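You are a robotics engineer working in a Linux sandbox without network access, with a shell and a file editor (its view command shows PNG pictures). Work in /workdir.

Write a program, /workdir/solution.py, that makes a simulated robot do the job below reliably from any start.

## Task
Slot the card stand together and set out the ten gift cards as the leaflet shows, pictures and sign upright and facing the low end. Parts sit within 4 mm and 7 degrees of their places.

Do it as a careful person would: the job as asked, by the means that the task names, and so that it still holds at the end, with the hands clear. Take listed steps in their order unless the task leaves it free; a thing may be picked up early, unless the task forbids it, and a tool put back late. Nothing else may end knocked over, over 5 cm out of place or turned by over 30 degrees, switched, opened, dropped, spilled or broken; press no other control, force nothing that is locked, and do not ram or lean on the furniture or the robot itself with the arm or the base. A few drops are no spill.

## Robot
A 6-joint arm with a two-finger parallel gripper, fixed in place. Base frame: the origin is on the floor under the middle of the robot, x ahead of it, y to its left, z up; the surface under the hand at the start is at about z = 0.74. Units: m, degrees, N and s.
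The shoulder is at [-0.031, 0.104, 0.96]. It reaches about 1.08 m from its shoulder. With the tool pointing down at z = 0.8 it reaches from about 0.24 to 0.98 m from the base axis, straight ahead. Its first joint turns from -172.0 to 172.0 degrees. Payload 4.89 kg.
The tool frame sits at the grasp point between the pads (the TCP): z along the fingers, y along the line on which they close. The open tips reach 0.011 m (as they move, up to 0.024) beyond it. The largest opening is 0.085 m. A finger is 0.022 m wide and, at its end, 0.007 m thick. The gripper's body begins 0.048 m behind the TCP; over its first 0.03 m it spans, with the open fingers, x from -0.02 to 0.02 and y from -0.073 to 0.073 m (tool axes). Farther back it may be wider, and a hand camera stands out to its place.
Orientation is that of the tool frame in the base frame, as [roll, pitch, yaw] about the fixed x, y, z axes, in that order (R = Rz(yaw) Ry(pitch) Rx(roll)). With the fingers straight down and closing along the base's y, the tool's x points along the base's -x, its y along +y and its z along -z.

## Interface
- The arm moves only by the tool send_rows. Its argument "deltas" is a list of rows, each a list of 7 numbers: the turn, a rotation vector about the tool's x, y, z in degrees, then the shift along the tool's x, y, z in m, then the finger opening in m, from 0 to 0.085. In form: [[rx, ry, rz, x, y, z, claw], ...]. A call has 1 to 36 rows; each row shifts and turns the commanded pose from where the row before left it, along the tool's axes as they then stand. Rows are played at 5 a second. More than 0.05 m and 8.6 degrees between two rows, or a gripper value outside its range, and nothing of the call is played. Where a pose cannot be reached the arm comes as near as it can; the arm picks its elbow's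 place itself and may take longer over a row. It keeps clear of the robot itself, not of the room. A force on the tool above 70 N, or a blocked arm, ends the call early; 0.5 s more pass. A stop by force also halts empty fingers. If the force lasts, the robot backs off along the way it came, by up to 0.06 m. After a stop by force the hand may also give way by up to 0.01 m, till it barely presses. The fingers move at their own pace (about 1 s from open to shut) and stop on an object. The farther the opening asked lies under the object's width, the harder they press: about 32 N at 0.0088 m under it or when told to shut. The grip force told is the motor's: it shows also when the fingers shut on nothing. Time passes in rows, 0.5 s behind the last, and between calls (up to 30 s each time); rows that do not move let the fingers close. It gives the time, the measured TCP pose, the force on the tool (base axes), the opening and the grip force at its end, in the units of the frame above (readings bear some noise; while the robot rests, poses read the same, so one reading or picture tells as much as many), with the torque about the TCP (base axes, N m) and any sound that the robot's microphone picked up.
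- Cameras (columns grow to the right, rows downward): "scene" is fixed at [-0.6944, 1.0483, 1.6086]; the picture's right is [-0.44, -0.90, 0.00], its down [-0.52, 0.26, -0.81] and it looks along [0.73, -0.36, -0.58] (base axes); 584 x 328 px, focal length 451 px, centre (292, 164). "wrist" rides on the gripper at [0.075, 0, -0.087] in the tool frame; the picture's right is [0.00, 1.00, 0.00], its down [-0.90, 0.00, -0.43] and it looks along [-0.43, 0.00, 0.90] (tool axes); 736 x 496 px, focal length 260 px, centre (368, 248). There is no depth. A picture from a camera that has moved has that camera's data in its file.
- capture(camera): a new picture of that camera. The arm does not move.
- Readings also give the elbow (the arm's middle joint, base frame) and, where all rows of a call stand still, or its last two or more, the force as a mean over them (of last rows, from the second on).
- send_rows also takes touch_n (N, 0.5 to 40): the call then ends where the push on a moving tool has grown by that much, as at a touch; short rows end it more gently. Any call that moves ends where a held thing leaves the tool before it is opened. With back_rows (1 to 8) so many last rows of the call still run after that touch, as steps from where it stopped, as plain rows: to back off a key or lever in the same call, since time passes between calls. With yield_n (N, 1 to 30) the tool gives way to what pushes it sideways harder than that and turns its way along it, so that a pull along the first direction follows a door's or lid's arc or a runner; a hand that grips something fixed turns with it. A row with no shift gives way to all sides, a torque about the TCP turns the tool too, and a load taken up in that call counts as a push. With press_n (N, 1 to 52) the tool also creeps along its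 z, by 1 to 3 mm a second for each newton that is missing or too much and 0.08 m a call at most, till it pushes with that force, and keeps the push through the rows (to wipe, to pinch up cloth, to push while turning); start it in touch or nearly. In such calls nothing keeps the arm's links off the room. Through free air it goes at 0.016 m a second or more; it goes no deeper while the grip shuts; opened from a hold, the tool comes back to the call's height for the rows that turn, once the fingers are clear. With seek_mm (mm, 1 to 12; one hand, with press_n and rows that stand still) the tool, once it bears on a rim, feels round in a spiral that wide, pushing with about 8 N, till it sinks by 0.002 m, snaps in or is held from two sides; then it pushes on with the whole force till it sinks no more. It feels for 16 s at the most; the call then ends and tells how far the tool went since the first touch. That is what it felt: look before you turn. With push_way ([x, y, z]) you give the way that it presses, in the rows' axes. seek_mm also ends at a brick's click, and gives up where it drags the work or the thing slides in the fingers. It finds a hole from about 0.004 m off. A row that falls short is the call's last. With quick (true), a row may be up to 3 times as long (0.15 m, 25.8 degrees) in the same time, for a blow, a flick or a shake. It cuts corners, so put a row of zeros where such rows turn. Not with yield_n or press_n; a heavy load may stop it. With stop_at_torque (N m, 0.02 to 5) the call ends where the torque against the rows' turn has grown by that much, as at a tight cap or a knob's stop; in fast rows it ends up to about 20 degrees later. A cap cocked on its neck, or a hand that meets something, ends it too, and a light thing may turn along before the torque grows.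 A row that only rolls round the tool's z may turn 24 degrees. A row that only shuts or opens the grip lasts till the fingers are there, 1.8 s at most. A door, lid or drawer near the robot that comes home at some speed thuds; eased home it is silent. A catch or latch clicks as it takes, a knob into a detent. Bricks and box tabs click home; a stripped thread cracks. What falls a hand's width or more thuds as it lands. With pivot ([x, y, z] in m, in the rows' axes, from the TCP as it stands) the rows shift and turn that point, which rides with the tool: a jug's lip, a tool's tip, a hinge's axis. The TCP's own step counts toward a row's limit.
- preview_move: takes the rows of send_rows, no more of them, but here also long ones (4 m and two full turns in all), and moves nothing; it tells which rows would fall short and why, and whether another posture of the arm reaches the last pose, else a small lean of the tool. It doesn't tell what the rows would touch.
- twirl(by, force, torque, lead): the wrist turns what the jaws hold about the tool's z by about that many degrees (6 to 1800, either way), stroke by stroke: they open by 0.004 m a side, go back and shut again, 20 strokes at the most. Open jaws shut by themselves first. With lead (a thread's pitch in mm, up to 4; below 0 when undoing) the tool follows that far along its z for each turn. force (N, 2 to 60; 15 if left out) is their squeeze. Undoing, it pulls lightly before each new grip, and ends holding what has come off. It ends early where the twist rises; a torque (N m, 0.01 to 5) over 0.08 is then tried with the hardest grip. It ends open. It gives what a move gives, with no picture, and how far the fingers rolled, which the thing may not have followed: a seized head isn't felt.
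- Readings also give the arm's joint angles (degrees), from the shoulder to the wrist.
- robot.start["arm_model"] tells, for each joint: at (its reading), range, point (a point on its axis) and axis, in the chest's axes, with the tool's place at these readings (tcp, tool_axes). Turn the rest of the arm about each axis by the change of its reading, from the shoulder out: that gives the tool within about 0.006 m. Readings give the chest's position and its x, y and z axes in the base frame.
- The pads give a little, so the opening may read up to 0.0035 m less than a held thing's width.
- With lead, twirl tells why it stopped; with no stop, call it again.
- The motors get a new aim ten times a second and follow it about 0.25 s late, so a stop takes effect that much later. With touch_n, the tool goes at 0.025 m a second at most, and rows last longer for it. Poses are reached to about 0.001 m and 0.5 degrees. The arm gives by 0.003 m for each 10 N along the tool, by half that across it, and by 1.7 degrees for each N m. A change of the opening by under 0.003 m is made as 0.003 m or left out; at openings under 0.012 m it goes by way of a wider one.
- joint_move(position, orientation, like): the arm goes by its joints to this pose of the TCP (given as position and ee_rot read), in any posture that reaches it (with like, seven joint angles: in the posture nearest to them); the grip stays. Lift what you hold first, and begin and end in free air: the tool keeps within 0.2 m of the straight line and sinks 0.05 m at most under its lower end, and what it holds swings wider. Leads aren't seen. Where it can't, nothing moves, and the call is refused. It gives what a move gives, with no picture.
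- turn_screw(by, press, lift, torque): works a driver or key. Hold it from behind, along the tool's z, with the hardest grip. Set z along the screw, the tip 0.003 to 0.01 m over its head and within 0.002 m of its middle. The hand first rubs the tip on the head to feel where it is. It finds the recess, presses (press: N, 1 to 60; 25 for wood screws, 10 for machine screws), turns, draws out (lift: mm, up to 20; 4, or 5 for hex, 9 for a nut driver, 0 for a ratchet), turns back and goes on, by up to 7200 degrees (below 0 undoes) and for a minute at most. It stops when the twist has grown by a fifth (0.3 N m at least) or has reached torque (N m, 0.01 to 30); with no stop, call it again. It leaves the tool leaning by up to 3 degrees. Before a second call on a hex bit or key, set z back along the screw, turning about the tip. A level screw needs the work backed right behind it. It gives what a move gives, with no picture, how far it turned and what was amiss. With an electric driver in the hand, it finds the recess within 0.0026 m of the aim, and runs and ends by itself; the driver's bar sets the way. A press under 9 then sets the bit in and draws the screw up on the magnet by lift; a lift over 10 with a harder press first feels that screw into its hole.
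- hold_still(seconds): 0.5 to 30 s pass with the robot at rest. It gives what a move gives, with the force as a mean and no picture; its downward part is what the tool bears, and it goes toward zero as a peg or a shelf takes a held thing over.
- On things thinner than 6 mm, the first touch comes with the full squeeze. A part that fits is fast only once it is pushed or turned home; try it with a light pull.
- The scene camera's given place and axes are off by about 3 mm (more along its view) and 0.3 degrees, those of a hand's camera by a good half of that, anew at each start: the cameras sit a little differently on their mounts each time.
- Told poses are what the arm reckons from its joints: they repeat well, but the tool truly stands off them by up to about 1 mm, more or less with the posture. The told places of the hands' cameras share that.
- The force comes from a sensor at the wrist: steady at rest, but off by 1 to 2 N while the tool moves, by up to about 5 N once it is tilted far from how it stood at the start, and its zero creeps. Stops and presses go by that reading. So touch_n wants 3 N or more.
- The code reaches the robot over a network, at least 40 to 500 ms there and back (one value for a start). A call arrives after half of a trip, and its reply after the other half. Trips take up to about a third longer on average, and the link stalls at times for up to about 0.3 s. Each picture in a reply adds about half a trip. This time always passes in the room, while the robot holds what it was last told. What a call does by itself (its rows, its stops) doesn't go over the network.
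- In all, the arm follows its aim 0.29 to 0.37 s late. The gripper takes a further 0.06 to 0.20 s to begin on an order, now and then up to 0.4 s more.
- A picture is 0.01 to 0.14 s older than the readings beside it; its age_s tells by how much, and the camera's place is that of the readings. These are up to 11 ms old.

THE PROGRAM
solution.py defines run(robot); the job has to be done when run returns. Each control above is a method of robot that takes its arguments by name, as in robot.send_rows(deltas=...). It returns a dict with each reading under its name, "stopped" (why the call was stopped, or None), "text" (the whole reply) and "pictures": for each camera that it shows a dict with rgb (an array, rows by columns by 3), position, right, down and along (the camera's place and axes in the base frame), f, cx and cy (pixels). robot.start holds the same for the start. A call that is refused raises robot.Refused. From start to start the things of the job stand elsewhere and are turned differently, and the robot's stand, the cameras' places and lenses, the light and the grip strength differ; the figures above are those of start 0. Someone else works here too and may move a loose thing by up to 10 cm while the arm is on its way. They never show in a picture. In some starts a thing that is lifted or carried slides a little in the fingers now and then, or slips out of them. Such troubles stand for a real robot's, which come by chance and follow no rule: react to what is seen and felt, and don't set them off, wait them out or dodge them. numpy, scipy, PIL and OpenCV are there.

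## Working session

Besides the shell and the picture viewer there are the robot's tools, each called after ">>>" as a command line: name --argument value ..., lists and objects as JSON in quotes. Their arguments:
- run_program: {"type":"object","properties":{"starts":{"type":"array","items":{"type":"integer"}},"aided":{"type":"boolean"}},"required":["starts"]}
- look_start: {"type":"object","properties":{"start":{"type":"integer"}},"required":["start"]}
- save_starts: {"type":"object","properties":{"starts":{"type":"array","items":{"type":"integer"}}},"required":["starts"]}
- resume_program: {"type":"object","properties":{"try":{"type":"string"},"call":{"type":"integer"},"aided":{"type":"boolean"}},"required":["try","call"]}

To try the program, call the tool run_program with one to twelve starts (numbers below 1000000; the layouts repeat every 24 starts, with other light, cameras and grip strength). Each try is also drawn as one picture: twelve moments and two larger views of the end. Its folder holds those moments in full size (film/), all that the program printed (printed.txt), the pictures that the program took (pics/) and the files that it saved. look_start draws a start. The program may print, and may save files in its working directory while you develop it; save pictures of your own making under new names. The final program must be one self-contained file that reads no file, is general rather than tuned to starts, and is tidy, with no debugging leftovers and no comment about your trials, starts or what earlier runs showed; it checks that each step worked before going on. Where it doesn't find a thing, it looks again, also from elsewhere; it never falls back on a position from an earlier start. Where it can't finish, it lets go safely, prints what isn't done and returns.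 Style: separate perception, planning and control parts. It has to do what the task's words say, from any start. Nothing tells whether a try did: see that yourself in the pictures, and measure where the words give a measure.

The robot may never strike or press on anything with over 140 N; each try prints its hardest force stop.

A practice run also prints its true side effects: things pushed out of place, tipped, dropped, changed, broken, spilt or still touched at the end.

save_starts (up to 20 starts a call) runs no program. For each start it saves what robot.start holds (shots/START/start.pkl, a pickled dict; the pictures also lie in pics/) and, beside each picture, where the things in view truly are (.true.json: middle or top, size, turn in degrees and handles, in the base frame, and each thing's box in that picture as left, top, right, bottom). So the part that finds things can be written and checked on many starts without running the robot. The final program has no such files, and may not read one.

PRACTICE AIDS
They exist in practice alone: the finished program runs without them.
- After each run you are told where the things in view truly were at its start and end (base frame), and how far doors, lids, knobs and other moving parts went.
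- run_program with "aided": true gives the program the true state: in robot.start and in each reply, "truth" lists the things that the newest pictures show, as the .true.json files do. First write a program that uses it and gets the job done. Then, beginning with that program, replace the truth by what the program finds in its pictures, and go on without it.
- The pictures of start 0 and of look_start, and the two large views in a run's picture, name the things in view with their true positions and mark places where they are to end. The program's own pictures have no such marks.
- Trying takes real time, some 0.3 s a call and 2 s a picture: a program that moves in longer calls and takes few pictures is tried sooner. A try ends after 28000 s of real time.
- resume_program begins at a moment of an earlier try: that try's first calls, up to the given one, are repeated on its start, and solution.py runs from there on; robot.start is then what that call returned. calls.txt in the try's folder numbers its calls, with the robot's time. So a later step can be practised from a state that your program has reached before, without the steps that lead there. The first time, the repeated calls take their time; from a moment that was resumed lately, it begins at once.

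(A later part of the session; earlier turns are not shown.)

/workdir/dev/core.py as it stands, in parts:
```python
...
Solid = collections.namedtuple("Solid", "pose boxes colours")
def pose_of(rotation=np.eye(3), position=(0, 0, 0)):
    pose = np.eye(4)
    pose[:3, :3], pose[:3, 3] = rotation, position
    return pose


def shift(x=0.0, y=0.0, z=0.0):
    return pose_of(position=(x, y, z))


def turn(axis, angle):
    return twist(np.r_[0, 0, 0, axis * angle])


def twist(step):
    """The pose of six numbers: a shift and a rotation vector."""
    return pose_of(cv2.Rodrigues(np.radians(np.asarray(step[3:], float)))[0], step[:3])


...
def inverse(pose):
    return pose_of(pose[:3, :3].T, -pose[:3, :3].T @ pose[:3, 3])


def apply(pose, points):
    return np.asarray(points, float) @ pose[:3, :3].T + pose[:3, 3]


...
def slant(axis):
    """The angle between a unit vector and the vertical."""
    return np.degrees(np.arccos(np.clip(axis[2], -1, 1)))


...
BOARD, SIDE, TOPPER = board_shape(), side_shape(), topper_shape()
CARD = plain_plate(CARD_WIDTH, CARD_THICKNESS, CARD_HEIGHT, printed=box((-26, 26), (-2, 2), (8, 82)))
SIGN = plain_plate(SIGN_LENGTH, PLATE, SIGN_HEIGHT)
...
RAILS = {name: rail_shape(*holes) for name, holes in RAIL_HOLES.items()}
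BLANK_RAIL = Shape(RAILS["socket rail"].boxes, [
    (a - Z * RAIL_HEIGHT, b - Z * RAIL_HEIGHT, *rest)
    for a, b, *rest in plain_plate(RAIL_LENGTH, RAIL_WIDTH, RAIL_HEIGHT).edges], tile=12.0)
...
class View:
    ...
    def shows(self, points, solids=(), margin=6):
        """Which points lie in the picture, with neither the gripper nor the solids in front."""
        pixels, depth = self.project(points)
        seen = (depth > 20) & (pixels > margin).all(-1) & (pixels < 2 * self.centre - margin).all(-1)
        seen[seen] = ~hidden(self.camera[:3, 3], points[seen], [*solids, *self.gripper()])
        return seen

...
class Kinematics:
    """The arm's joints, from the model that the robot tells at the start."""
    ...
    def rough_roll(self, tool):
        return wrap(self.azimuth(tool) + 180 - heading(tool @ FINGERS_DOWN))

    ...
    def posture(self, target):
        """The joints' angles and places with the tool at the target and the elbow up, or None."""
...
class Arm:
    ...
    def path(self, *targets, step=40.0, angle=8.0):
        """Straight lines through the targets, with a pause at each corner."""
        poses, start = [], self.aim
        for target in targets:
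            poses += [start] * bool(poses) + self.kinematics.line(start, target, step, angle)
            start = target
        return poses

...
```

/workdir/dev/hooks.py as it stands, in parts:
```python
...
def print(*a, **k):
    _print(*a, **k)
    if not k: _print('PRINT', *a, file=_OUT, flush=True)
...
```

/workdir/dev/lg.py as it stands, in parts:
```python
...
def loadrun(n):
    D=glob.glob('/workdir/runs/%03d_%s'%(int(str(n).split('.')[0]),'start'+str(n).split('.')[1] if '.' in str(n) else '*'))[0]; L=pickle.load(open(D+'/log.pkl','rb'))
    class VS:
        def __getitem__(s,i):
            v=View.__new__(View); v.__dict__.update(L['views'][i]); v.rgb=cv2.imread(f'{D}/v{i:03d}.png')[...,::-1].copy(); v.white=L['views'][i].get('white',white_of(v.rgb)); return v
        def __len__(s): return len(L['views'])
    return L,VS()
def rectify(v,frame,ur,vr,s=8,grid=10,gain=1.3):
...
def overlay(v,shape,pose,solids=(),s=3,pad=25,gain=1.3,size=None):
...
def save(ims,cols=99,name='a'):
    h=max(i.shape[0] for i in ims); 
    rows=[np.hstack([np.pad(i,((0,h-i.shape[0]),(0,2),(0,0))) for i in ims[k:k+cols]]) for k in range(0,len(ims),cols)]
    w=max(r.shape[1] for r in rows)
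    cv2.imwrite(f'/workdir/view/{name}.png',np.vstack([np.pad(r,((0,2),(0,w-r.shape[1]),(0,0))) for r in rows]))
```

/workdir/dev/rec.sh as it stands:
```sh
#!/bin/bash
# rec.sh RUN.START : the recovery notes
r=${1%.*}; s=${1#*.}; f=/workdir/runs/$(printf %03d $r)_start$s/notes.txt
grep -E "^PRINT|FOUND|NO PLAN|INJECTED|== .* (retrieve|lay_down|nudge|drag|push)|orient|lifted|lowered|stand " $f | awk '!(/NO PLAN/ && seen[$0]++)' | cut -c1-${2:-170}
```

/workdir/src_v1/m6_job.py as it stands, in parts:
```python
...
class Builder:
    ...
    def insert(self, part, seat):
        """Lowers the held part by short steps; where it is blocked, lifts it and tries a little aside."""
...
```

```bash
cd /workdir; for s in 7 9; do echo "#### $s"; dev/rec.sh 21.$s 150 | sed 's/np.float64//g' | grep -v orient | head -75; done
```

```text
#### 7
   INJECTED drop in row 4 of 16
PRINT pink card: it slipped out of the fingers
   FOUND#0 pink card v 46 call 217 mid [-285.   23.    5.] normal slant 180 edges 0.90 evidence 1.00 TRUE [([-286.0, 23.0, 5.0], 90)]
== pink card retrieve call 217
PRINT pink card: the fingers did not close on it
   FOUND#1 pink card v 50 call 231 mid [-285.   23.    6.] normal slant 180 edges 0.91 evidence 0.95 TRUE [([-286.0, 23.0, 5.0], 90)]
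== pink card retrieve call 231
PRINT pink card: the fingers did not close on it
   FOUND#2 pink card v 54 call 245 mid [-285.   23.    6.] normal slant 180 edges 0.86 evidence 0.99 TRUE [([-286.0, 23.0, 5.0], 90)]
== pink card retrieve call 245
PRINT pink card: the fingers did not close on it
   FOUND#3 pink card v 58 call 259 mid [-285.   23.    6.] normal slant 180 edges 0.89 evidence 0.95 TRUE [([-286.0, 23.0, 5.0], 90)]
== pink card retrieve call 259
PRINT pink card: the fingers did not close on it
   FOUND#4 pink card v 62 call 273 mid [-285.   23.    6.] normal slant 0 edges 0.90 evidence 0.98 TRUE [([-286.0, 23.0, 5.0], 90)]
NO PLAN pink card [-269.85  -18.62    5.54  -88.67  -15.75   15.73]
NO PLAN yellow card [-335.   65.   -9.   -4.    0.    0.]
   INJECTED drop in row 22 of 27
PRINT left butterfly: it slipped out of the fingers
   FOUND#5 left butterfly v 70 call 304 mid [ 94. 297.  35.] normal slant 39 edges 0.47 evidence 0.42 TRUE []
   FOUND#6 left butterfly v 74 call 308 mid [-190.  161.  180.] normal slant 126 edges 0.38 evidence 0.79 TRUE []
   FOUND#7 left butterfly v 76 call 316 mid [-273. -121.  184.] normal slant 74 edges 0.45 evidence 0.05 TRUE []
   FOUND#8 left butterfly v 80 call 324 mid [-80.  28.  30.] normal slant 19 edges 0.94 evidence 0.96 TRUE []
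   FOUND#9 left butterfly v 84 call 332 mid [ 95. 103.   3.] normal slant 99 edges 0.85 evidence 0.84 TRUE []
   FOUND#10 left butterfly v 88 call 341 mid [-557.  -58.  116.] normal slant 121 edges 0.73 evidence 0.72 TRUE []
   FOUND#11 left butterfly v 92 call 347 mid [-856.   68.   37.] normal slant 88 edges 0.25 evidence 0.93 TRUE []
   FOUND#12 left butterfly v 95 call 355 mid [-141. -114.   85.] normal slant 153 edges 0.30 evidence 0.11 TRUE []
   FOUND#13 left butterfly v 99 call 363 mid [-126.   56.  205.] normal slant 90 edges 0.00 evidence 0.00 TRUE []
PRINT left butterfly: it was not found
   FOUND#14 left butterfly v 103 call 374 mid [ 88. 324.  32.] normal slant 97 edges 0.65 evidence 0.41 TRUE []
   FOUND#15 left butterfly v 107 call 376 mid [204. 222. -37.] normal slant 61 edges 0.00 evidence 0.39 TRUE []
   FOUND#16 left butterfly v 108 call 384 mid [-115.   75.  143.] normal slant 21 edges 0.73 evidence 0.05 TRUE []
   FOUND#17 left butterfly v 112 call 392 mid [-53.  25.  36.] normal slant 82 edges 0.86 evidence 0.78 TRUE []
   FOUND#18 left butterfly v 116 call 400 mid [155. 221. -18.] normal slant 139 edges 0.57 evidence 0.33 TRUE []
   FOUND#19 left butterfly v 120 call 409 mid [-572.  -47.  120.] normal slant 83 edges 0.68 evidence 0.76 TRUE []
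   FOUND#20 left butterfly v 124 call 415 mid [-876.   73.   27.] normal slant 37 edges 0.21 evidence 0.98 TRUE []
   FOUND#21 left butterfly v 127 call 423 mid [-126.   56.  205.] normal slant 90 edges 0.00 evidence 0.00 TRUE []
   FOUND#22 left butterfly v 131 call 431 mid [-126.   56.  205.] normal slant 90 edges 0.00 evidence 0.00 TRUE []
PRINT left butterfly: it was not found
   INJECTED drop in row 12 of 16
PRINT right butterfly: it slipped out of the fingers
   FOUND#23 right butterfly v 136 call 451 mid [376. 279.   0.] normal slant 139 edges 0.42 evidence 0.86 TRUE []
   FOUND#24 right butterfly v 140 call 455 mid [224. 389. -46.] normal slant 55 edges 0.75 evidence 0.61 TRUE []
   FOUND#25 right butterfly v 142 call 463 mid [128.  57. 185.] normal slant 90 edges 0.00 evidence 0.00 TRUE []
   FOUND#26 right butterfly v 146 call 471 mid [55. 25. 61.] normal slant 87 edges 0.50 evidence 0.42 TRUE []
   FOUND#27 right butterfly v 150 call 479 mid [-193.  261.   62.] normal slant 95 edges 0.50 evidence 0.52 TRUE []
   FOUND#28 right butterfly v 154 call 487 mid [128.  57. 185.] normal slant 90 edges 0.00 evidence 0.00 TRUE []
   FOUND#29 right butterfly v 158 call 496 mid [-285.   35.  -18.] normal slant 78 edges 0.27 evidence 0.27 TRUE []
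   FOUND#30 right butterfly v 162 call 504 mid [-515.   96.  119.] normal slant 20 edges 0.76 evidence 0.77 TRUE []
   FOUND#31 right butterfly v 166 call 513 mid [-549.  -29.  115.] normal slant 162 edges 0.50 evidence 0.40 TRUE []
   FOUND#32 right butterfly v 170 call 519 mid [-861.   79.   32.] normal slant 46 edges 0.25 evidence 0.97 TRUE []
PRINT right butterfly: it was not found
   FOUND#33 right butterfly v 173 call 529 mid [353. 267.  17.] normal slant 97 edges 0.50 evidence 0.74 TRUE []
   FOUND#34 right butterfly v 177 call 533 mid [128.  57. 185.] normal slant 90 edges 0.00 evidence 0.00 TRUE []
   FOUND#35 right butterfly v 179 call 541 mid [128.  57. 185.] normal slant 90 edges 0.00 evidence 0.00 TRUE []
   FOUND#36 right butterfly v 183 call 549 mid [62. 31. 74.] normal slant 96 edges 0.64 evidence 0.43 TRUE []
   FOUND#37 right butterfly v 187 call 557 mid [-110.   95.    8.] normal slant 81 edges 0.62 evidence 0.39 TRUE []
   FOUND#38 right butterfly v 191 call 565 mid [128.  57. 185.] normal slant 90 edges 0.00 evidence 0.00 TRUE []
   FOUND#39 right butterfly v 195 call 574 mid [-273.   43.  -29.] normal slant 131 edges 0.50 evidence 0.15 TRUE []
   FOUND#40 right butterfly v 199 call 582 mid [-282.   79.   -7.] normal slant 139 edges 0.57 evidence 0.30 TRUE []
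NO PLAN right butterfly [-229.08   81.44   -7.93  -96.31  -46.65  100.95]
PRINT not done: ['pink card', 'yellow card', 'left butterfly', 'right butterfly']
PRINT calls 608 views 212 real 1697
#### 9
PRINT black card: it slipped out of the fingers
   FOUND#0 black card v 28 call 130 mid [-336. -120.   33.] normal slant 94 edges 0.52 evidence 0.90 TRUE [([-336.0, -115.0, 36.0], 6)]
   FOUND#1 black card v 32 call 139 mid [-335. -120.   32.] normal slant 95 edges 0.54 evidence 0.99 TRUE [([-336.0, -115.0, 36.0], 6)]
   FOUND#2 black card v 36 call 148 mid [-268. -269.   70.] normal slant 108 edges 0.43 evidence 1.04 TRUE [([-336.0, -115.0, 36.0], 6)]
   FOUND#3 black card v 40 call 157 mid [-335. -120.   37.] normal slant 91 edges 0.47 evidence 0.70 TRUE [([-336.0, -115.0, 36.0], 6)]
   FOUND#4 black card v 44 call 165 mid [-335. -119.   30.] normal slant 96 edges 0.64 evidence 0.59 TRUE [([-336.0, -115.0, 36.0], 6)]
   FOUND#5 black card v 48 call 174 mid [-179. -436.   16.] normal slant 123 edges 0.55 evidence 1.04 TRUE [([-336.0, -115.0, 36.0], 6)]
   FOUND#6 black card v 52 call 182 mid [ -69. -193.   76.] normal slant 63 edges 0.35 evidence 0.97 TRUE [([-336.0, -115.0, 36.0], 6)]
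   FOUND#7 black card v 56 call 190 mid [-334. -120.   36.] normal slant 96 edges 0.64 evidence 0.73 TRUE [([-336.0, -115.0, 36.0], 6)]
   FOUND#8 black card v 60 call 198 mid [  -6. -279.   -5.] normal slant 112 edges 0.37 evidence 1.17 TRUE [([-336.0, -115.0, 36.0], 6)]
   FOUND#9 black card v 64 call 206 mid [  98. -588.  -47.] normal slant 60 edges 0.19 evidence 1.44 TRUE [([-336.0, -115.0, 36.0], 6)]
   FOUND#10 black card v 68 call 214 mid [ 297. -357.    1.] normal slant 130 edges 0.34 evidence 0.70 TRUE [([-336.0, -115.0, 36.0], 6)]
   FOUND#11 black card v 72 call 223 mid [ 213. -613.  -24.] normal slant 48 edges 0.14 evidence 1.45 TRUE [([-336.0, -115.0, 36.0], 6)]
PRINT black card: it was not found
   FOUND#12 black card v 76 call 234 mid [-194. -421.   23.] normal slant 83 edges 0.54 evidence 0.88 TRUE [([-336.0, -115.0, 36.0], 6)]
   FOUND#13 black card v 80 call 243 mid [-334. -121.   32.] normal slant 99 edges 0.88 evidence 0.76 TRUE [([-336.0, -115.0, 36.0], 6)]
   FOUND#14 black card v 84 call 251 mid [-268. -269.   69.] normal slant 108 edges 0.42 evidence 1.02 TRUE [([-336.0, -115.0, 36.0], 6)]
   FOUND#15 black card v 88 call 260 mid [-334. -120.   37.] normal slant 93 edges 0.49 evidence 0.66 TRUE [([-336.0, -115.0, 36.0], 6)]
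   FOUND#16 black card v 92 call 268 mid [-336. -119.   34.] normal slant 93 edges 0.60 evidence 0.65 TRUE [([-336.0, -115.0, 36.0], 6)]
   FOUND#17 black card v 96 call 277 mid [-334. -122.   37.] normal slant 91 edges 0.55 evidence 0.78 TRUE [([-336.0, -115.0, 36.0], 6)]
   INJECTED drop in row 4 of 16
PRINT blue card: it slipped out of the fingers
   FOUND#18 blue card v 107 call 328 mid [-214. -132.   29.] normal slant 67 edges 0.79 evidence 0.89 TRUE [([-214.0, -131.0, 30.0], 23)]
== blue card retrieve call 328
PRINT blue card: the fingers did not close on it
   FOUND#19 blue card v 111 call 341 mid [-214. -128.   31.] normal slant 107 edges 0.79 evidence 0.84 TRUE [([-214.0, -127.0, 32.0], 17)]
== blue card retrieve call 341
PRINT blue card: the fingers did not close on it
   FOUND#20 blue card v 115 call 354 mid [-213. -126.   32.] normal slant 104 edges 0.78 evidence 0.79 TRUE [([-214.0, -124.0, 32.0], 14)]
== blue card retrieve call 354
PRINT blue card: the fingers did not close on it
   FOUND#21 blue card v 119 call 367 mid [-213. -125.   32.] normal slant 76 edges 0.75 evidence 0.76 TRUE [([-213.0, -124.0, 32.0], 14)]
== blue card retrieve call 367
PRINT blue card: the fingers did not close on it
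   FOUND#22 blue card v 123 call 380 mid [-212. -125.   32.] normal slant 104 edges 0.79 evidence 0.75 TRUE [([-213.0, -124.0, 32.0], 14)]
NO PLAN blue card [-212.45 -135.91  -11.35  -14.09   -0.01   -0.32]
   INJECTED drop in row 19 of 23
PRINT orange card: it slipped out of the fingers
   FOUND#23 orange card v 131 call 411 mid [29. 73. 55.] normal slant 100 edges 0.73 evidence 1.01 TRUE [([29.0, 7.0, 108.0], 13)]
NO PLAN orange card [-13.85  77.15  44.98 104.21   4.15 130.6 ]
   INJECTED drop in row 17 of 24
PRINT teal card: it slipped out of the fingers
   FOUND#24 teal card v 136 call 428 mid [46. -8. 44.] normal slant 98 edges 0.65 evidence 0.69 TRUE [([46.0, -7.0, 45.0], 10)]
== teal card retrieve call 428
   lifted 2.0
   stand [250. -60. -12.   0.   0.   0.] -0.0 -0.0
   lowered True 4.191399998057591
PRINT teal card: it is not where it should be
   FOUND#25 teal card v 141 call 458 mid [-226.  -54.   43.] normal slant 96 edges 0.84 evidence 0.96 TRUE [([-227.0, -53.0, 44.0], 18)]
PRINT socket rail: it is no longer where it was
PRINT four slot rail: it is no longer where it was
PRINT purple card: it is no longer where it was
PRINT orange card: it is no longer where it was
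   FOUND#26 socket rail v 145 call 466 mid [-19.  20.  81.] normal slant 138 edges 0.55 evidence 0.23 TRUE [([1.0, 63.0, 110.0], 46)]
PRINT red card: it is no longer where it was
PRINT black card: it is no longer where it was
PRINT white card: it is no longer where it was
== socket rail lay_down call 466
PRINT socket rail: the fingers met something on their way to it
   FOUND#27 socket rail v 149 call 478 mid [-18.  19.  84.] normal slant 43 edges 0.59 evidence 0.19 TRUE [([1.0, 63.0, 110.0], 43)]
PRINT left butterfly: it is no longer where it was
== socket rail lay_down call 478
   lowered True 23.294158710798
   FOUND#28 socket rail v 153 call 495 mid [  -5. -108.   -8.] normal slant 34 edges 0.66 evidence 0.95 TRUE [([1.0, 63.0, 110.0], 43)]
NO PLAN socket rail [  -4.84 -113.69  -13.35   -8.12 -168.05   58.33]
   FOUND#29 four slot rail v 157 call 503 mid [-52. -58.  21.] normal slant 64 edges 0.21 evidence 0.18 TRUE [([-4.0, -108.0, 3.0], 11)]
   FOUND#30 four slot rail v 161 call 511 mid [-63. -52.   5.] normal slant 83 edges 0.18 evidence 0.13 TRUE [([-4.0, -108.0, 3.0], 11)]
   FOUND#31 four slot rail v 165 call 519 mid [ -16. -109.    2.] normal slant 101 edges 0.86 evidence 0.28 TRUE [([-4.0, -108.0, 3.0], 11)]
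   FOUND#32 four slot rail v 169 call 527 mid [  -3. -108.   11.] normal slant 81 edges 0.43 evidence 0.11 TRUE [([-4.0, -108.0, 3.0], 11)]
   FOUND#33 four slot rail v 173 call 535 mid [-21. -65.  11.] normal slant 3 edges 0.21 evidence 0.20 TRUE [([-4.0, -108.0, 3.0], 11)]
   FOUND#34 four slot rail v 177 call 543 mid [  -6. -109.    8.] normal slant 121 edges 0.45 evidence 0.16 TRUE [([-4.0, -108.0, 3.0], 11)]
   FOUND#35 four slot rail v 181 call 551 mid [  16. -110.    7.] normal slant 100 edges 0.55 evidence 0.15 TRUE [([-4.0, -108.0, 3.0], 11)]
   FOUND#36 four slot rail v 185 call 559 mid [ -14. -111.   23.] normal slant 1 edges 0.47 evidence 0.26 TRUE [([-4.0, -108.0, 3.0], 11)]
   FOUND#37 four slot rail v 189 call 568 mid [  -0. -108.    5.] normal slant 42 edges 0.46 evidence 0.14 TRUE [([-4.0, -108.0, 3.0], 11)]
   FOUND#38 four slot rail v 193 call 577 mid [  -3. -100.   18.] normal slant 49 edges 0.53 evidence 0.18 TRUE [([-4.0, -108.0, 3.0], 11)]
```

View /workdir/runs/021_start7/film.png

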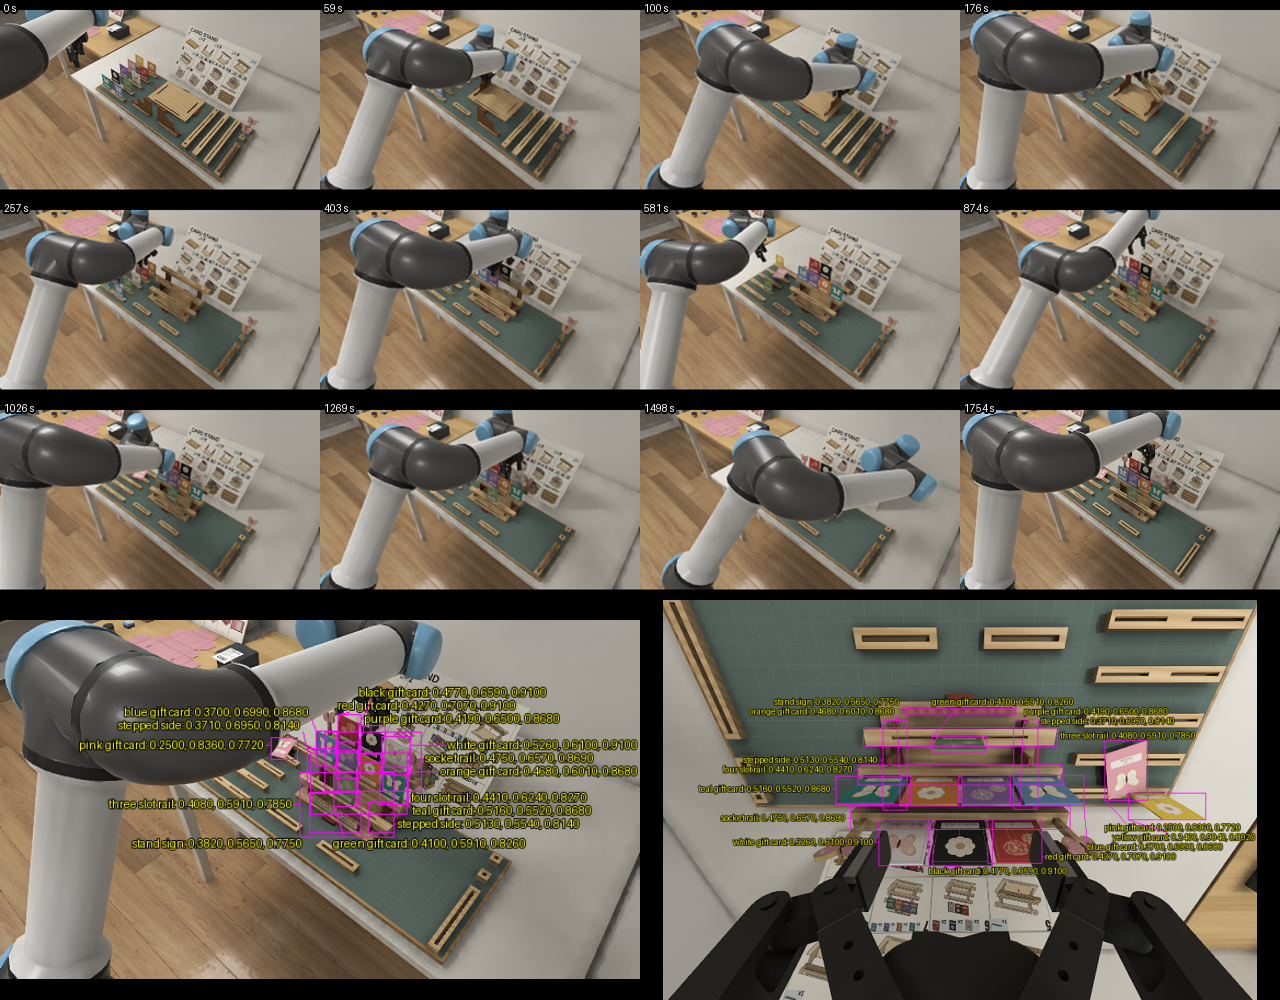

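```bash
cd /workdir; ls runs/021_start7/film; for s in 7 9 5; do echo "## $s"; grep -A8 -E "== (pink|blue|green) card retrieve" runs/021_start$s/notes.txt | grep -E "==|grasp|gripped|CALL|ASTRAY" | head -8 | cut -c1-200; done;  for s in 3 6 4; do echo "## $s"; grep -A8 -E "== sign retrieve" runs/021_start$s/notes.txt | grep -E "==|grasp|gripped|CALL|ASTRAY" | cut -c1-200; done
```

```text
00_0s.png
01_59s.png
02_100s.png
03_176s.png
04_257s.png
05_403s.png
06_581s.png
07_874s.png
08_1026s.png
09_1269s.png
10_1498s.png
11_1754s.png
## 7
== pink card retrieve call 217
   grasp [-43.43   0.     7.   127.28  -0.   127.28] 18.23441621715715 True
      ASTRAY [  0.65  41.38 -21.6   18.15 -69.94  89.92]
   gripped 0.0 [-0.7 -0.5  0.2]
== pink card search call 223
      ASTRAY [  1.9  214.42  19.36  33.   -19.5   73.99]
== pink card retrieve call 231
   grasp [-47.06   0.     7.   127.28  -0.   127.28] 11.397678628945538 True
## 9
== blue card retrieve call 328
   grasp [ 30.46   0.    87.46 166.3    0.   -68.88] 16.0 False
   gripped 7.3 [ 4.1  6.4 -1.9]
== blue card search call 333
== blue card retrieve call 341
   grasp [ 30.46   0.    87.46 166.3    0.   -68.88] 16.0 False
   gripped 5.8999999999999995 [ 3.4  5.7 -2. ]
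== blue card search call 346
## 5
== blue card retrieve call 173
   grasp [  47.96    0.     77.    127.28    0.   -127.28] 14.6608947562352 True
   gripped 6.0 [-1.2 -1.5  2. ]
   gripped 2.0 [ 1.5 -0.1  0.7]
== green card retrieve call 373
   grasp [ 14.   0.  97. 180.   0.   0.] 16.392304845413264 True
== green card search call 377
== green card retrieve call 385
## 3
== sign retrieve call 370
   grasp [ -0.     0.   -16.08   0.    -0.   180.  ] 21.466101223051517 True
   CALL 373 stopped: stopped in row 1: the held thing left the tool; the commanded pose is now the measured one []
   gripped 0.0 [ 1.6 -0.9  0.8]
== sign search call 375
## 6
== sign retrieve call 362
   grasp [  0.     0.    50.08 180.     0.     0.  ] 21.466101223051517 True
   gripped 10.5 [-2.  -1.8  9.4]
   CALL 366 stopped: stopped in row 3: the held thing left the tool; the commanded pose is now the measured one []
== sign search call 368
== sign retrieve call 376
   grasp [  0.     0.    50.08 180.     0.     0.  ] 21.466101223051517 True
   gripped 9.2 [-1.  -0.8 10.1]
   CALL 380 stopped: stopped in row 3: the held thing left the tool; the commanded pose is now the measured one []
== sign search call 382
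== sign retrieve call 390
   grasp [ -0.     0.   -15.96   0.    -0.   180.  ] 18.36828627739306 True
   gripped 9.5 [ 2.5  0.6 10.6]
   gripped 6.0 [-0.7 -0.7 -0.5]
## 4
== sign retrieve call 381
   grasp [ -0.     0.   -16.08   0.    -0.   180.  ] 21.466101223051517 True
   gripped 9.2 [-0.9  0.8  6.4]
   gripped 5.8999999999999995 [ 2.2 -2.9  1.4]
```

```bash
cd /workdir; python3 -c "import mujoco" ; python3 -c "import pybullet"; cat dev/t_hunt.py; cat > dev/t_found.py <<'E'
"""t_found.py RUN.START:N ... : overlay of logged search results"""
import sys; sys.path.insert(0,'/workdir/dev')
from lg import *
SH=dict(CARD=CARD,SIGN=SIGN,SIDE=SIDE,TOPPER=TOPPER,BLANK_RAIL=BLANK_RAIL,**RAILS)
ims=[]
for a in sys.argv[1:]:
    r,n=a.split(':'); L,V=loadrun(r); f=L['found'][int(n)]; sol=[Solid(*s) for s in f['solids']]
    for i in (f['views']*4)[:4]:
        try: ims.append(overlay(V[i],SH[f['shape']],f['pose'],sol,pad=55,size=(330,240)))
        except Exception as e: ims.append(np.zeros((240,330,3),np.uint8))
save(ims,4)
E
python3 dev/t_found.py 21.7:8 21.7:9 21.4:4 21.4:5 21.6:1
```

```text
from t_lab import *
IM=[]
for run in ('16.3',):
    L,V,vs,kit,cf,w=old(run)
    names=['blue', 'green', 'white', 'red', 'orange', 'teal', 'black', 'purple', 'pink', 'yellow']
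    things={n:(CARD,f['pose'],{'black':('black','white'),'white':('white','pink')}.get(n,(n,))) for n,f in zip(names,cf)}
    for i,h in enumerate(SIDE_HOLDERS): things['side%d'%i]=(SIDE,kit@h,('brown','wood','orange'))
    for i,h in enumerate(TOPPER_HOLDERS): things['top%d'%i]=(TOPPER,kit@h,('pink','wood'))
    things['sign']=(SIGN,kit@SIGN_HOLDER,('brown','white','wood'))
    for f in L['fits'][:16]:
        if f['shape'] in RAILS: things[f['shape']]=(RAILS[f['shape']],f['pose'],('wood','brown'))
    for n in ('black','side0','top0'):
        sh,pose,col=things[n]
        sol=fixtures(kit)+[Solid(kit,BOARD.boxes,WOOD)]+[Solid(p,s.boxes,c+(PRINT if s is CARD else WOOD)) for k,(s,p,c) in things.items() if k!=n]
        t=time.time(); ev=Evidence([vs[i] for i in (0,1,4,5 if sh is CARD else 6)],col,sol); t1=time.time()
        place=apply(inverse(kit),pose[:3,3])+40
        ps=hunt(ev,sh,kit,place)
        d=[(apply(inverse(pose)@p,sh.middle)-sh.middle).round(1).tolist() for p in ps[:2]]
        print(run,n,'%.1f %.1f'%(t1-t,time.time()-t1),d,twist_of(inverse(pose)@ps[0])[3:].round(),'share %.2f true %.2f'%(ev.share(sh,ps[0]),ev.share(sh,pose)),ev.weigh(sh,np.array([ps[0],pose]))[0].round())
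        IM+=evim(ev,sh,[ps[0],pose])
save(IM,4)Traceback (most recent call last):
  File "<string>", line 1, in <module>
    import pybullet
ModuleNotFoundError: No module named 'pybullet'
```

View /workdir/view/a.png

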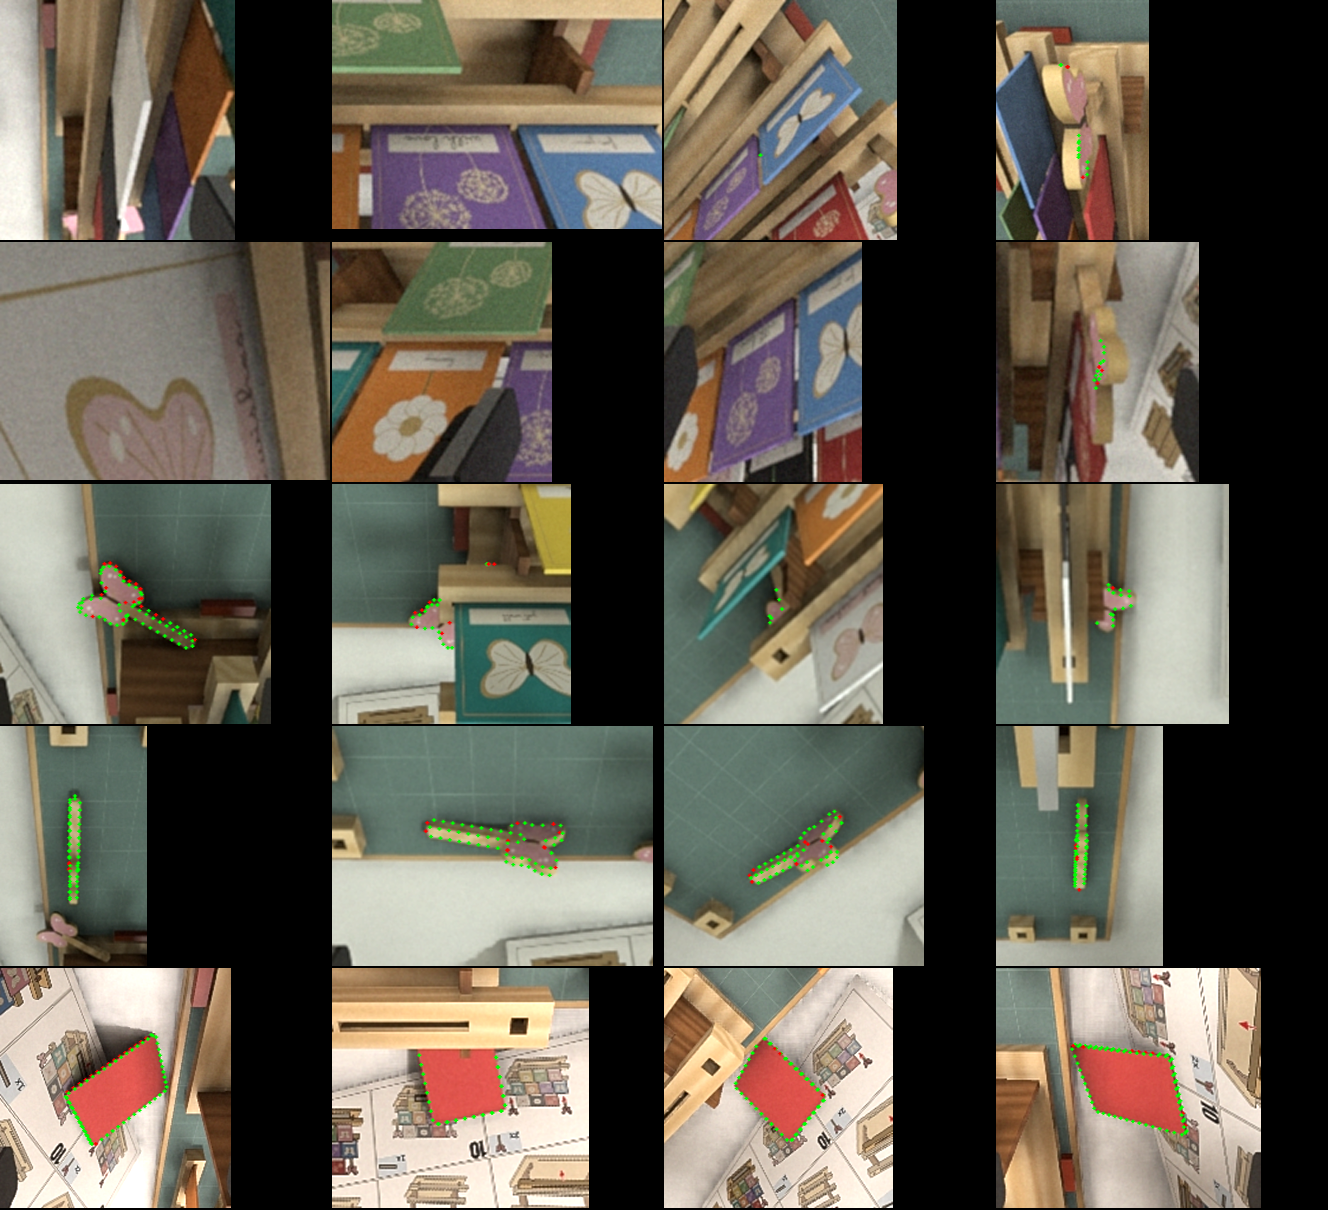

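```bash
cd /workdir; python3 -c "
import mujoco; print(mujoco.__version__)"; nproc; free -g | head -2; python3 - <<'E'
import sys; sys.path.insert(0,'/workdir/dev')
from lg import *
L,V=loadrun('21.3')
kit=list(L['checkpoints'].values())[0]['kit']
ims=[]
for i in (2,7,8):
    v=V[i]; ims.append(cv2.resize(v.rgb[...,::-1],None,fx=.9,fy=.9))
ims.append(V[0].rgb[...,::-1])
save(ims,2)
E
```

```text
3.10.0
2
               total        used        free      shared  buff/cache   available
Mem:               3           0           3           0           0           3
```

View /workdir/view/a.png

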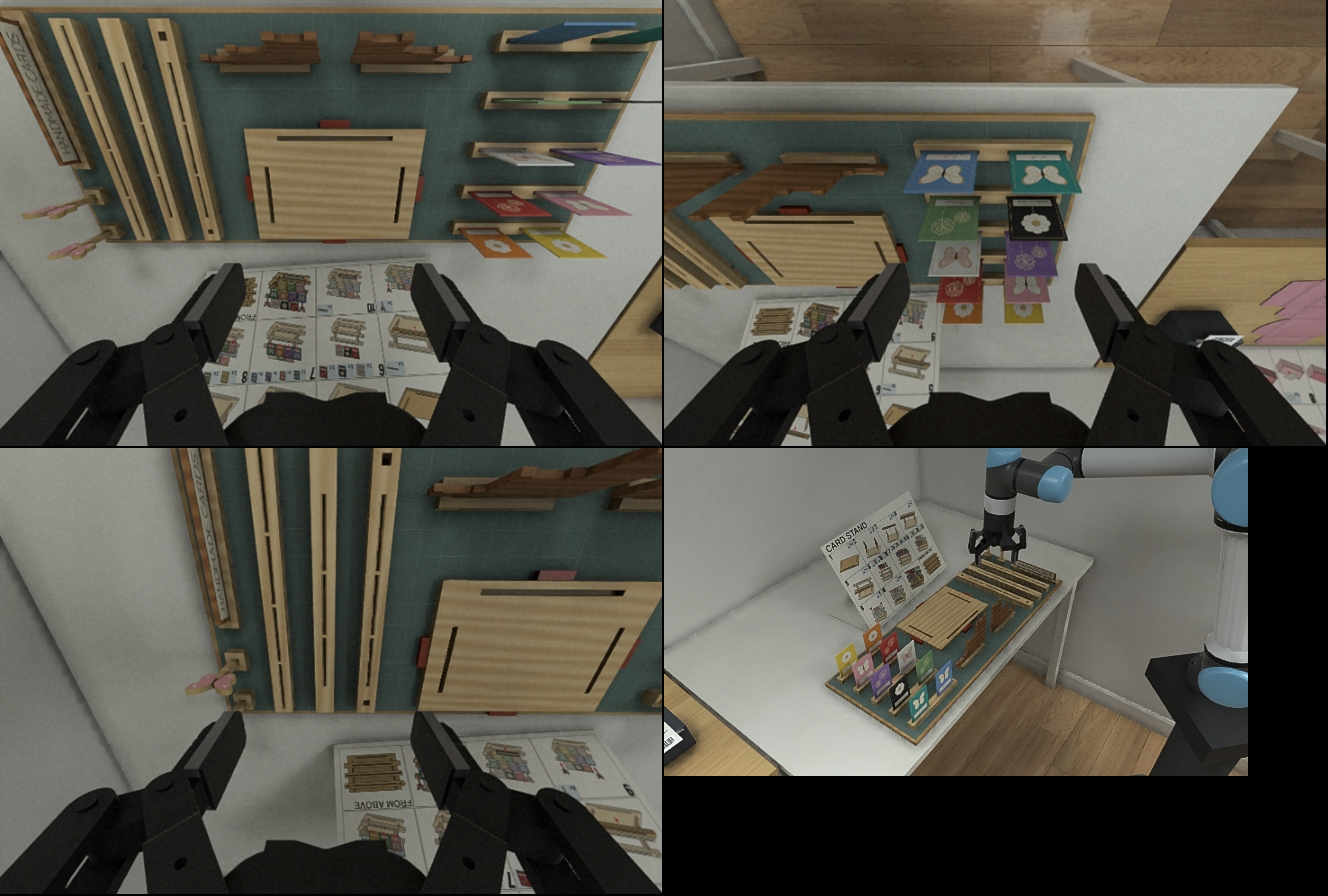

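```bash
cd /workdir; python3 - <<'E'
import sys; sys.path.insert(0,'/workdir/dev')
from lg import *
L,V=loadrun('21.7')
c=list(L['checkpoints'].values())[0]; kit=c['kit']
K=Kinematics.__new__(Kinematics); K.__dict__.update(c['kin'])
print(K.range)
for i in range(215,226):
    n,k,o=L['calls'][i]
    if n!='send_rows': continue
    pose=pose_of(Rotation.from_euler('xyz',o['ee_rot'],degrees=True).as_matrix(),np.array(o['position'])*1000)
    print(i+1,len(k['deltas']),o['joint angles'],apply(inverse(kit),pose[:3,3]).round(),'slant',slant(-pose[:3,2]).round(),'rough',K.rough_roll(pose).round(),[l for l in o['text'].split('\n') if 'short' in l or 'reach' in l][:2])
    if i in (217,218):
        p=last
        for r in k['deltas']:
            p=p@twist(np.r_[np.array(r[3:6])*1000,r[:3]]); q=K.posture(p); print('     ',None if q is None else q[0].round(), K.rough_roll(p).round())
    last=pose
E
```

```text
[[-170.  170.]
 [ -95.  112.]
 [   2.  164.]
 [ -66.  273.]
 [-170.  170.]
 [-175.  175.]]
216 19 [75.1, 65.7, 0.0, 18.8, 73.8, 107.3, 121.7] [-300.  -13.  160.] slant 20.0 rough 119.0 []
218 36 [66.6, 78.9, 0.0, 1.4, 58.2, 72.7, -69.2] [-319.  -26.   88.] slant 28.0 rough -67.0 ['out of reach, approached as far as the arm can: row 30 (row 30: joint 3 at its end (1 is at the shoulder); short by 0.002 m and 6.0 degrees)']
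      [ 75.  66.  19.  74. 107. 122.] 119.0
      [ 75.  66.  19.  74. 107. 122.] 119.0
      [ 75.  61.  29.  82. 108. 115.] 113.0
      [ 76.  58.  36.  90. 109. 108.] 106.0
      [ 76.  55.  42.  97. 109. 101.] 100.0
      [ 76.  53.  48. 103. 108.  94.] 94.0
      [ 75.  51.  52. 109. 107.  87.] 87.0
      [ 75.  49.  57. 115. 106.  80.] 80.0
      [ 75.  48.  60. 119. 104.  72.] 73.0
      [ 74.  47.  63. 124. 102.  65.] 66.0
      [ 73.  46.  66. 127.  99.  58.] 59.0
      [ 72.  45.  68. 130.  96.  51.] 52.0
      [ 72.  45.  69. 132.  93.  44.] 45.0
      [ 71.  45.  70. 133.  89.  37.] 37.0
      [ 70.  45.  71. 134.  86.  30.] 30.0
      [ 69.  45.  71. 133.  83.  23.] 22.0
      [ 68.  45.  71. 132.  79.  16.] 15.0
      [ 67.  46.  70. 130.  76.   9.] 8.0
      [ 66.  46.  68. 127.  74.   2.] 0.0
      [ 66.  47.  66. 123.  71.  -5.] -7.0
      [ 65.  49.  64. 118.  69. -13.] -14.0
      [ 65.  50.  60. 113.  68. -20.] -21.0
      [ 65.  52.  56. 107.  67. -28.] -28.0
      [ 65.  54.  52. 101.  67. -35.] -35.0
      [ 65.  57.  46.  95.  67. -42.] -41.0
      [ 65.  60.  40.  88.  68. -49.] -48.0
      [ 65.  64.  33.  81.  69. -56.] -54.0
      [ 66.  68.  23.  73.  71. -62.] -60.0
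      [ 67.  77.   5.  60.  73. -68.] -66.0
      None -72.0
      None -78.0
      None -84.0
      None -89.0
      None -95.0
      None -101.0
      None -106.0
219 15 [66.7, 78.7, 0.0, 1.7, 58.1, 73.0, -69.9] [-317.  -27.   89.] slant 28.0 rough -68.0 ['out of reach, approached as far as the arm can: row 1 (row 1: joint 3 at its end (1 is at the shoulder); short by 0.003 m and 6.0 degrees)']
      None -73.0
      None -78.0
      None -83.0
      None -89.0
      None -94.0
      None -99.0
      None -104.0
      None -109.0
      None -114.0
      None -119.0
      None -121.0
      None -121.0
      None -121.0
      None -121.0
      None -121.0
220 34 [71.2, 80.2, 0.0, 1.1, 55.4, 89.5, -92.5] [-300.  -53.   62.] slant 26.0 rough -94.0 ['out of reach, approached as far as the arm can: row 28 (row 28: joint 3 at its end (1 is at the shoulder); short by 0.003 m and 4.0 degrees)']
221 1 [71.2, 80.2, 0.0, 1.1, 55.4, 89.5, -92.5] [-300.  -53.   62.] slant 26.0 rough -94.0 []
222 1 [71.2, 80.2, 0.0, 1.1, 55.4, 89.5, -92.5] [-300.  -53.   62.] slant 26.0 rough -94.0 []
223 7 [71.2, 80.0, 0.0, 1.1, 55.3, 89.5, -92.5] [-300.  -53.   66.] slant 26.0 rough -94.0 ['out of reach, approached as far as the arm can: row 2 (row 2: joint 3 at its end (1 is at the shoulder); short by 0.006 m and 0.0 degrees)']
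224 30 [71.3, 22.3, 0.0, 119.9, 179.8, 94.3, 18.0] [-211. -191.  145.] slant 38.0 rough 25.0 []
226 14 [63.1, 36.9, 0.0, 83.7, 138.4, 81.0, -25.4] [-229.  -33.  135.] slant 20.0 rough -26.0 []
```

```bash
cd /workdir; python3 - <<'E'
import sys; sys.path.insert(0,'/workdir/dev')
from lg import *
ims=[]
for r in ('21.3','21.4','21.5','21.6','19.0','19.1','19.2','19.8'):
    L,V=loadrun(r); kit=list(L['checkpoints'].values())[0]['kit']
    best=None
    for i in range(2,7):
        v=V[i]; pts=apply(kit,[(x,150,-27) for x in range(-260,261,20)]); n=v.shows(pts).sum()
        if best is None or n>best[0]: best=n,i
    ims.append(rectify(V[best[1]],kit@shift(z=-27)@turn(X,-90),(-330,330),(80,210),s=1,grid=50))
save(ims,2)
E
```

```text
(no output)
```

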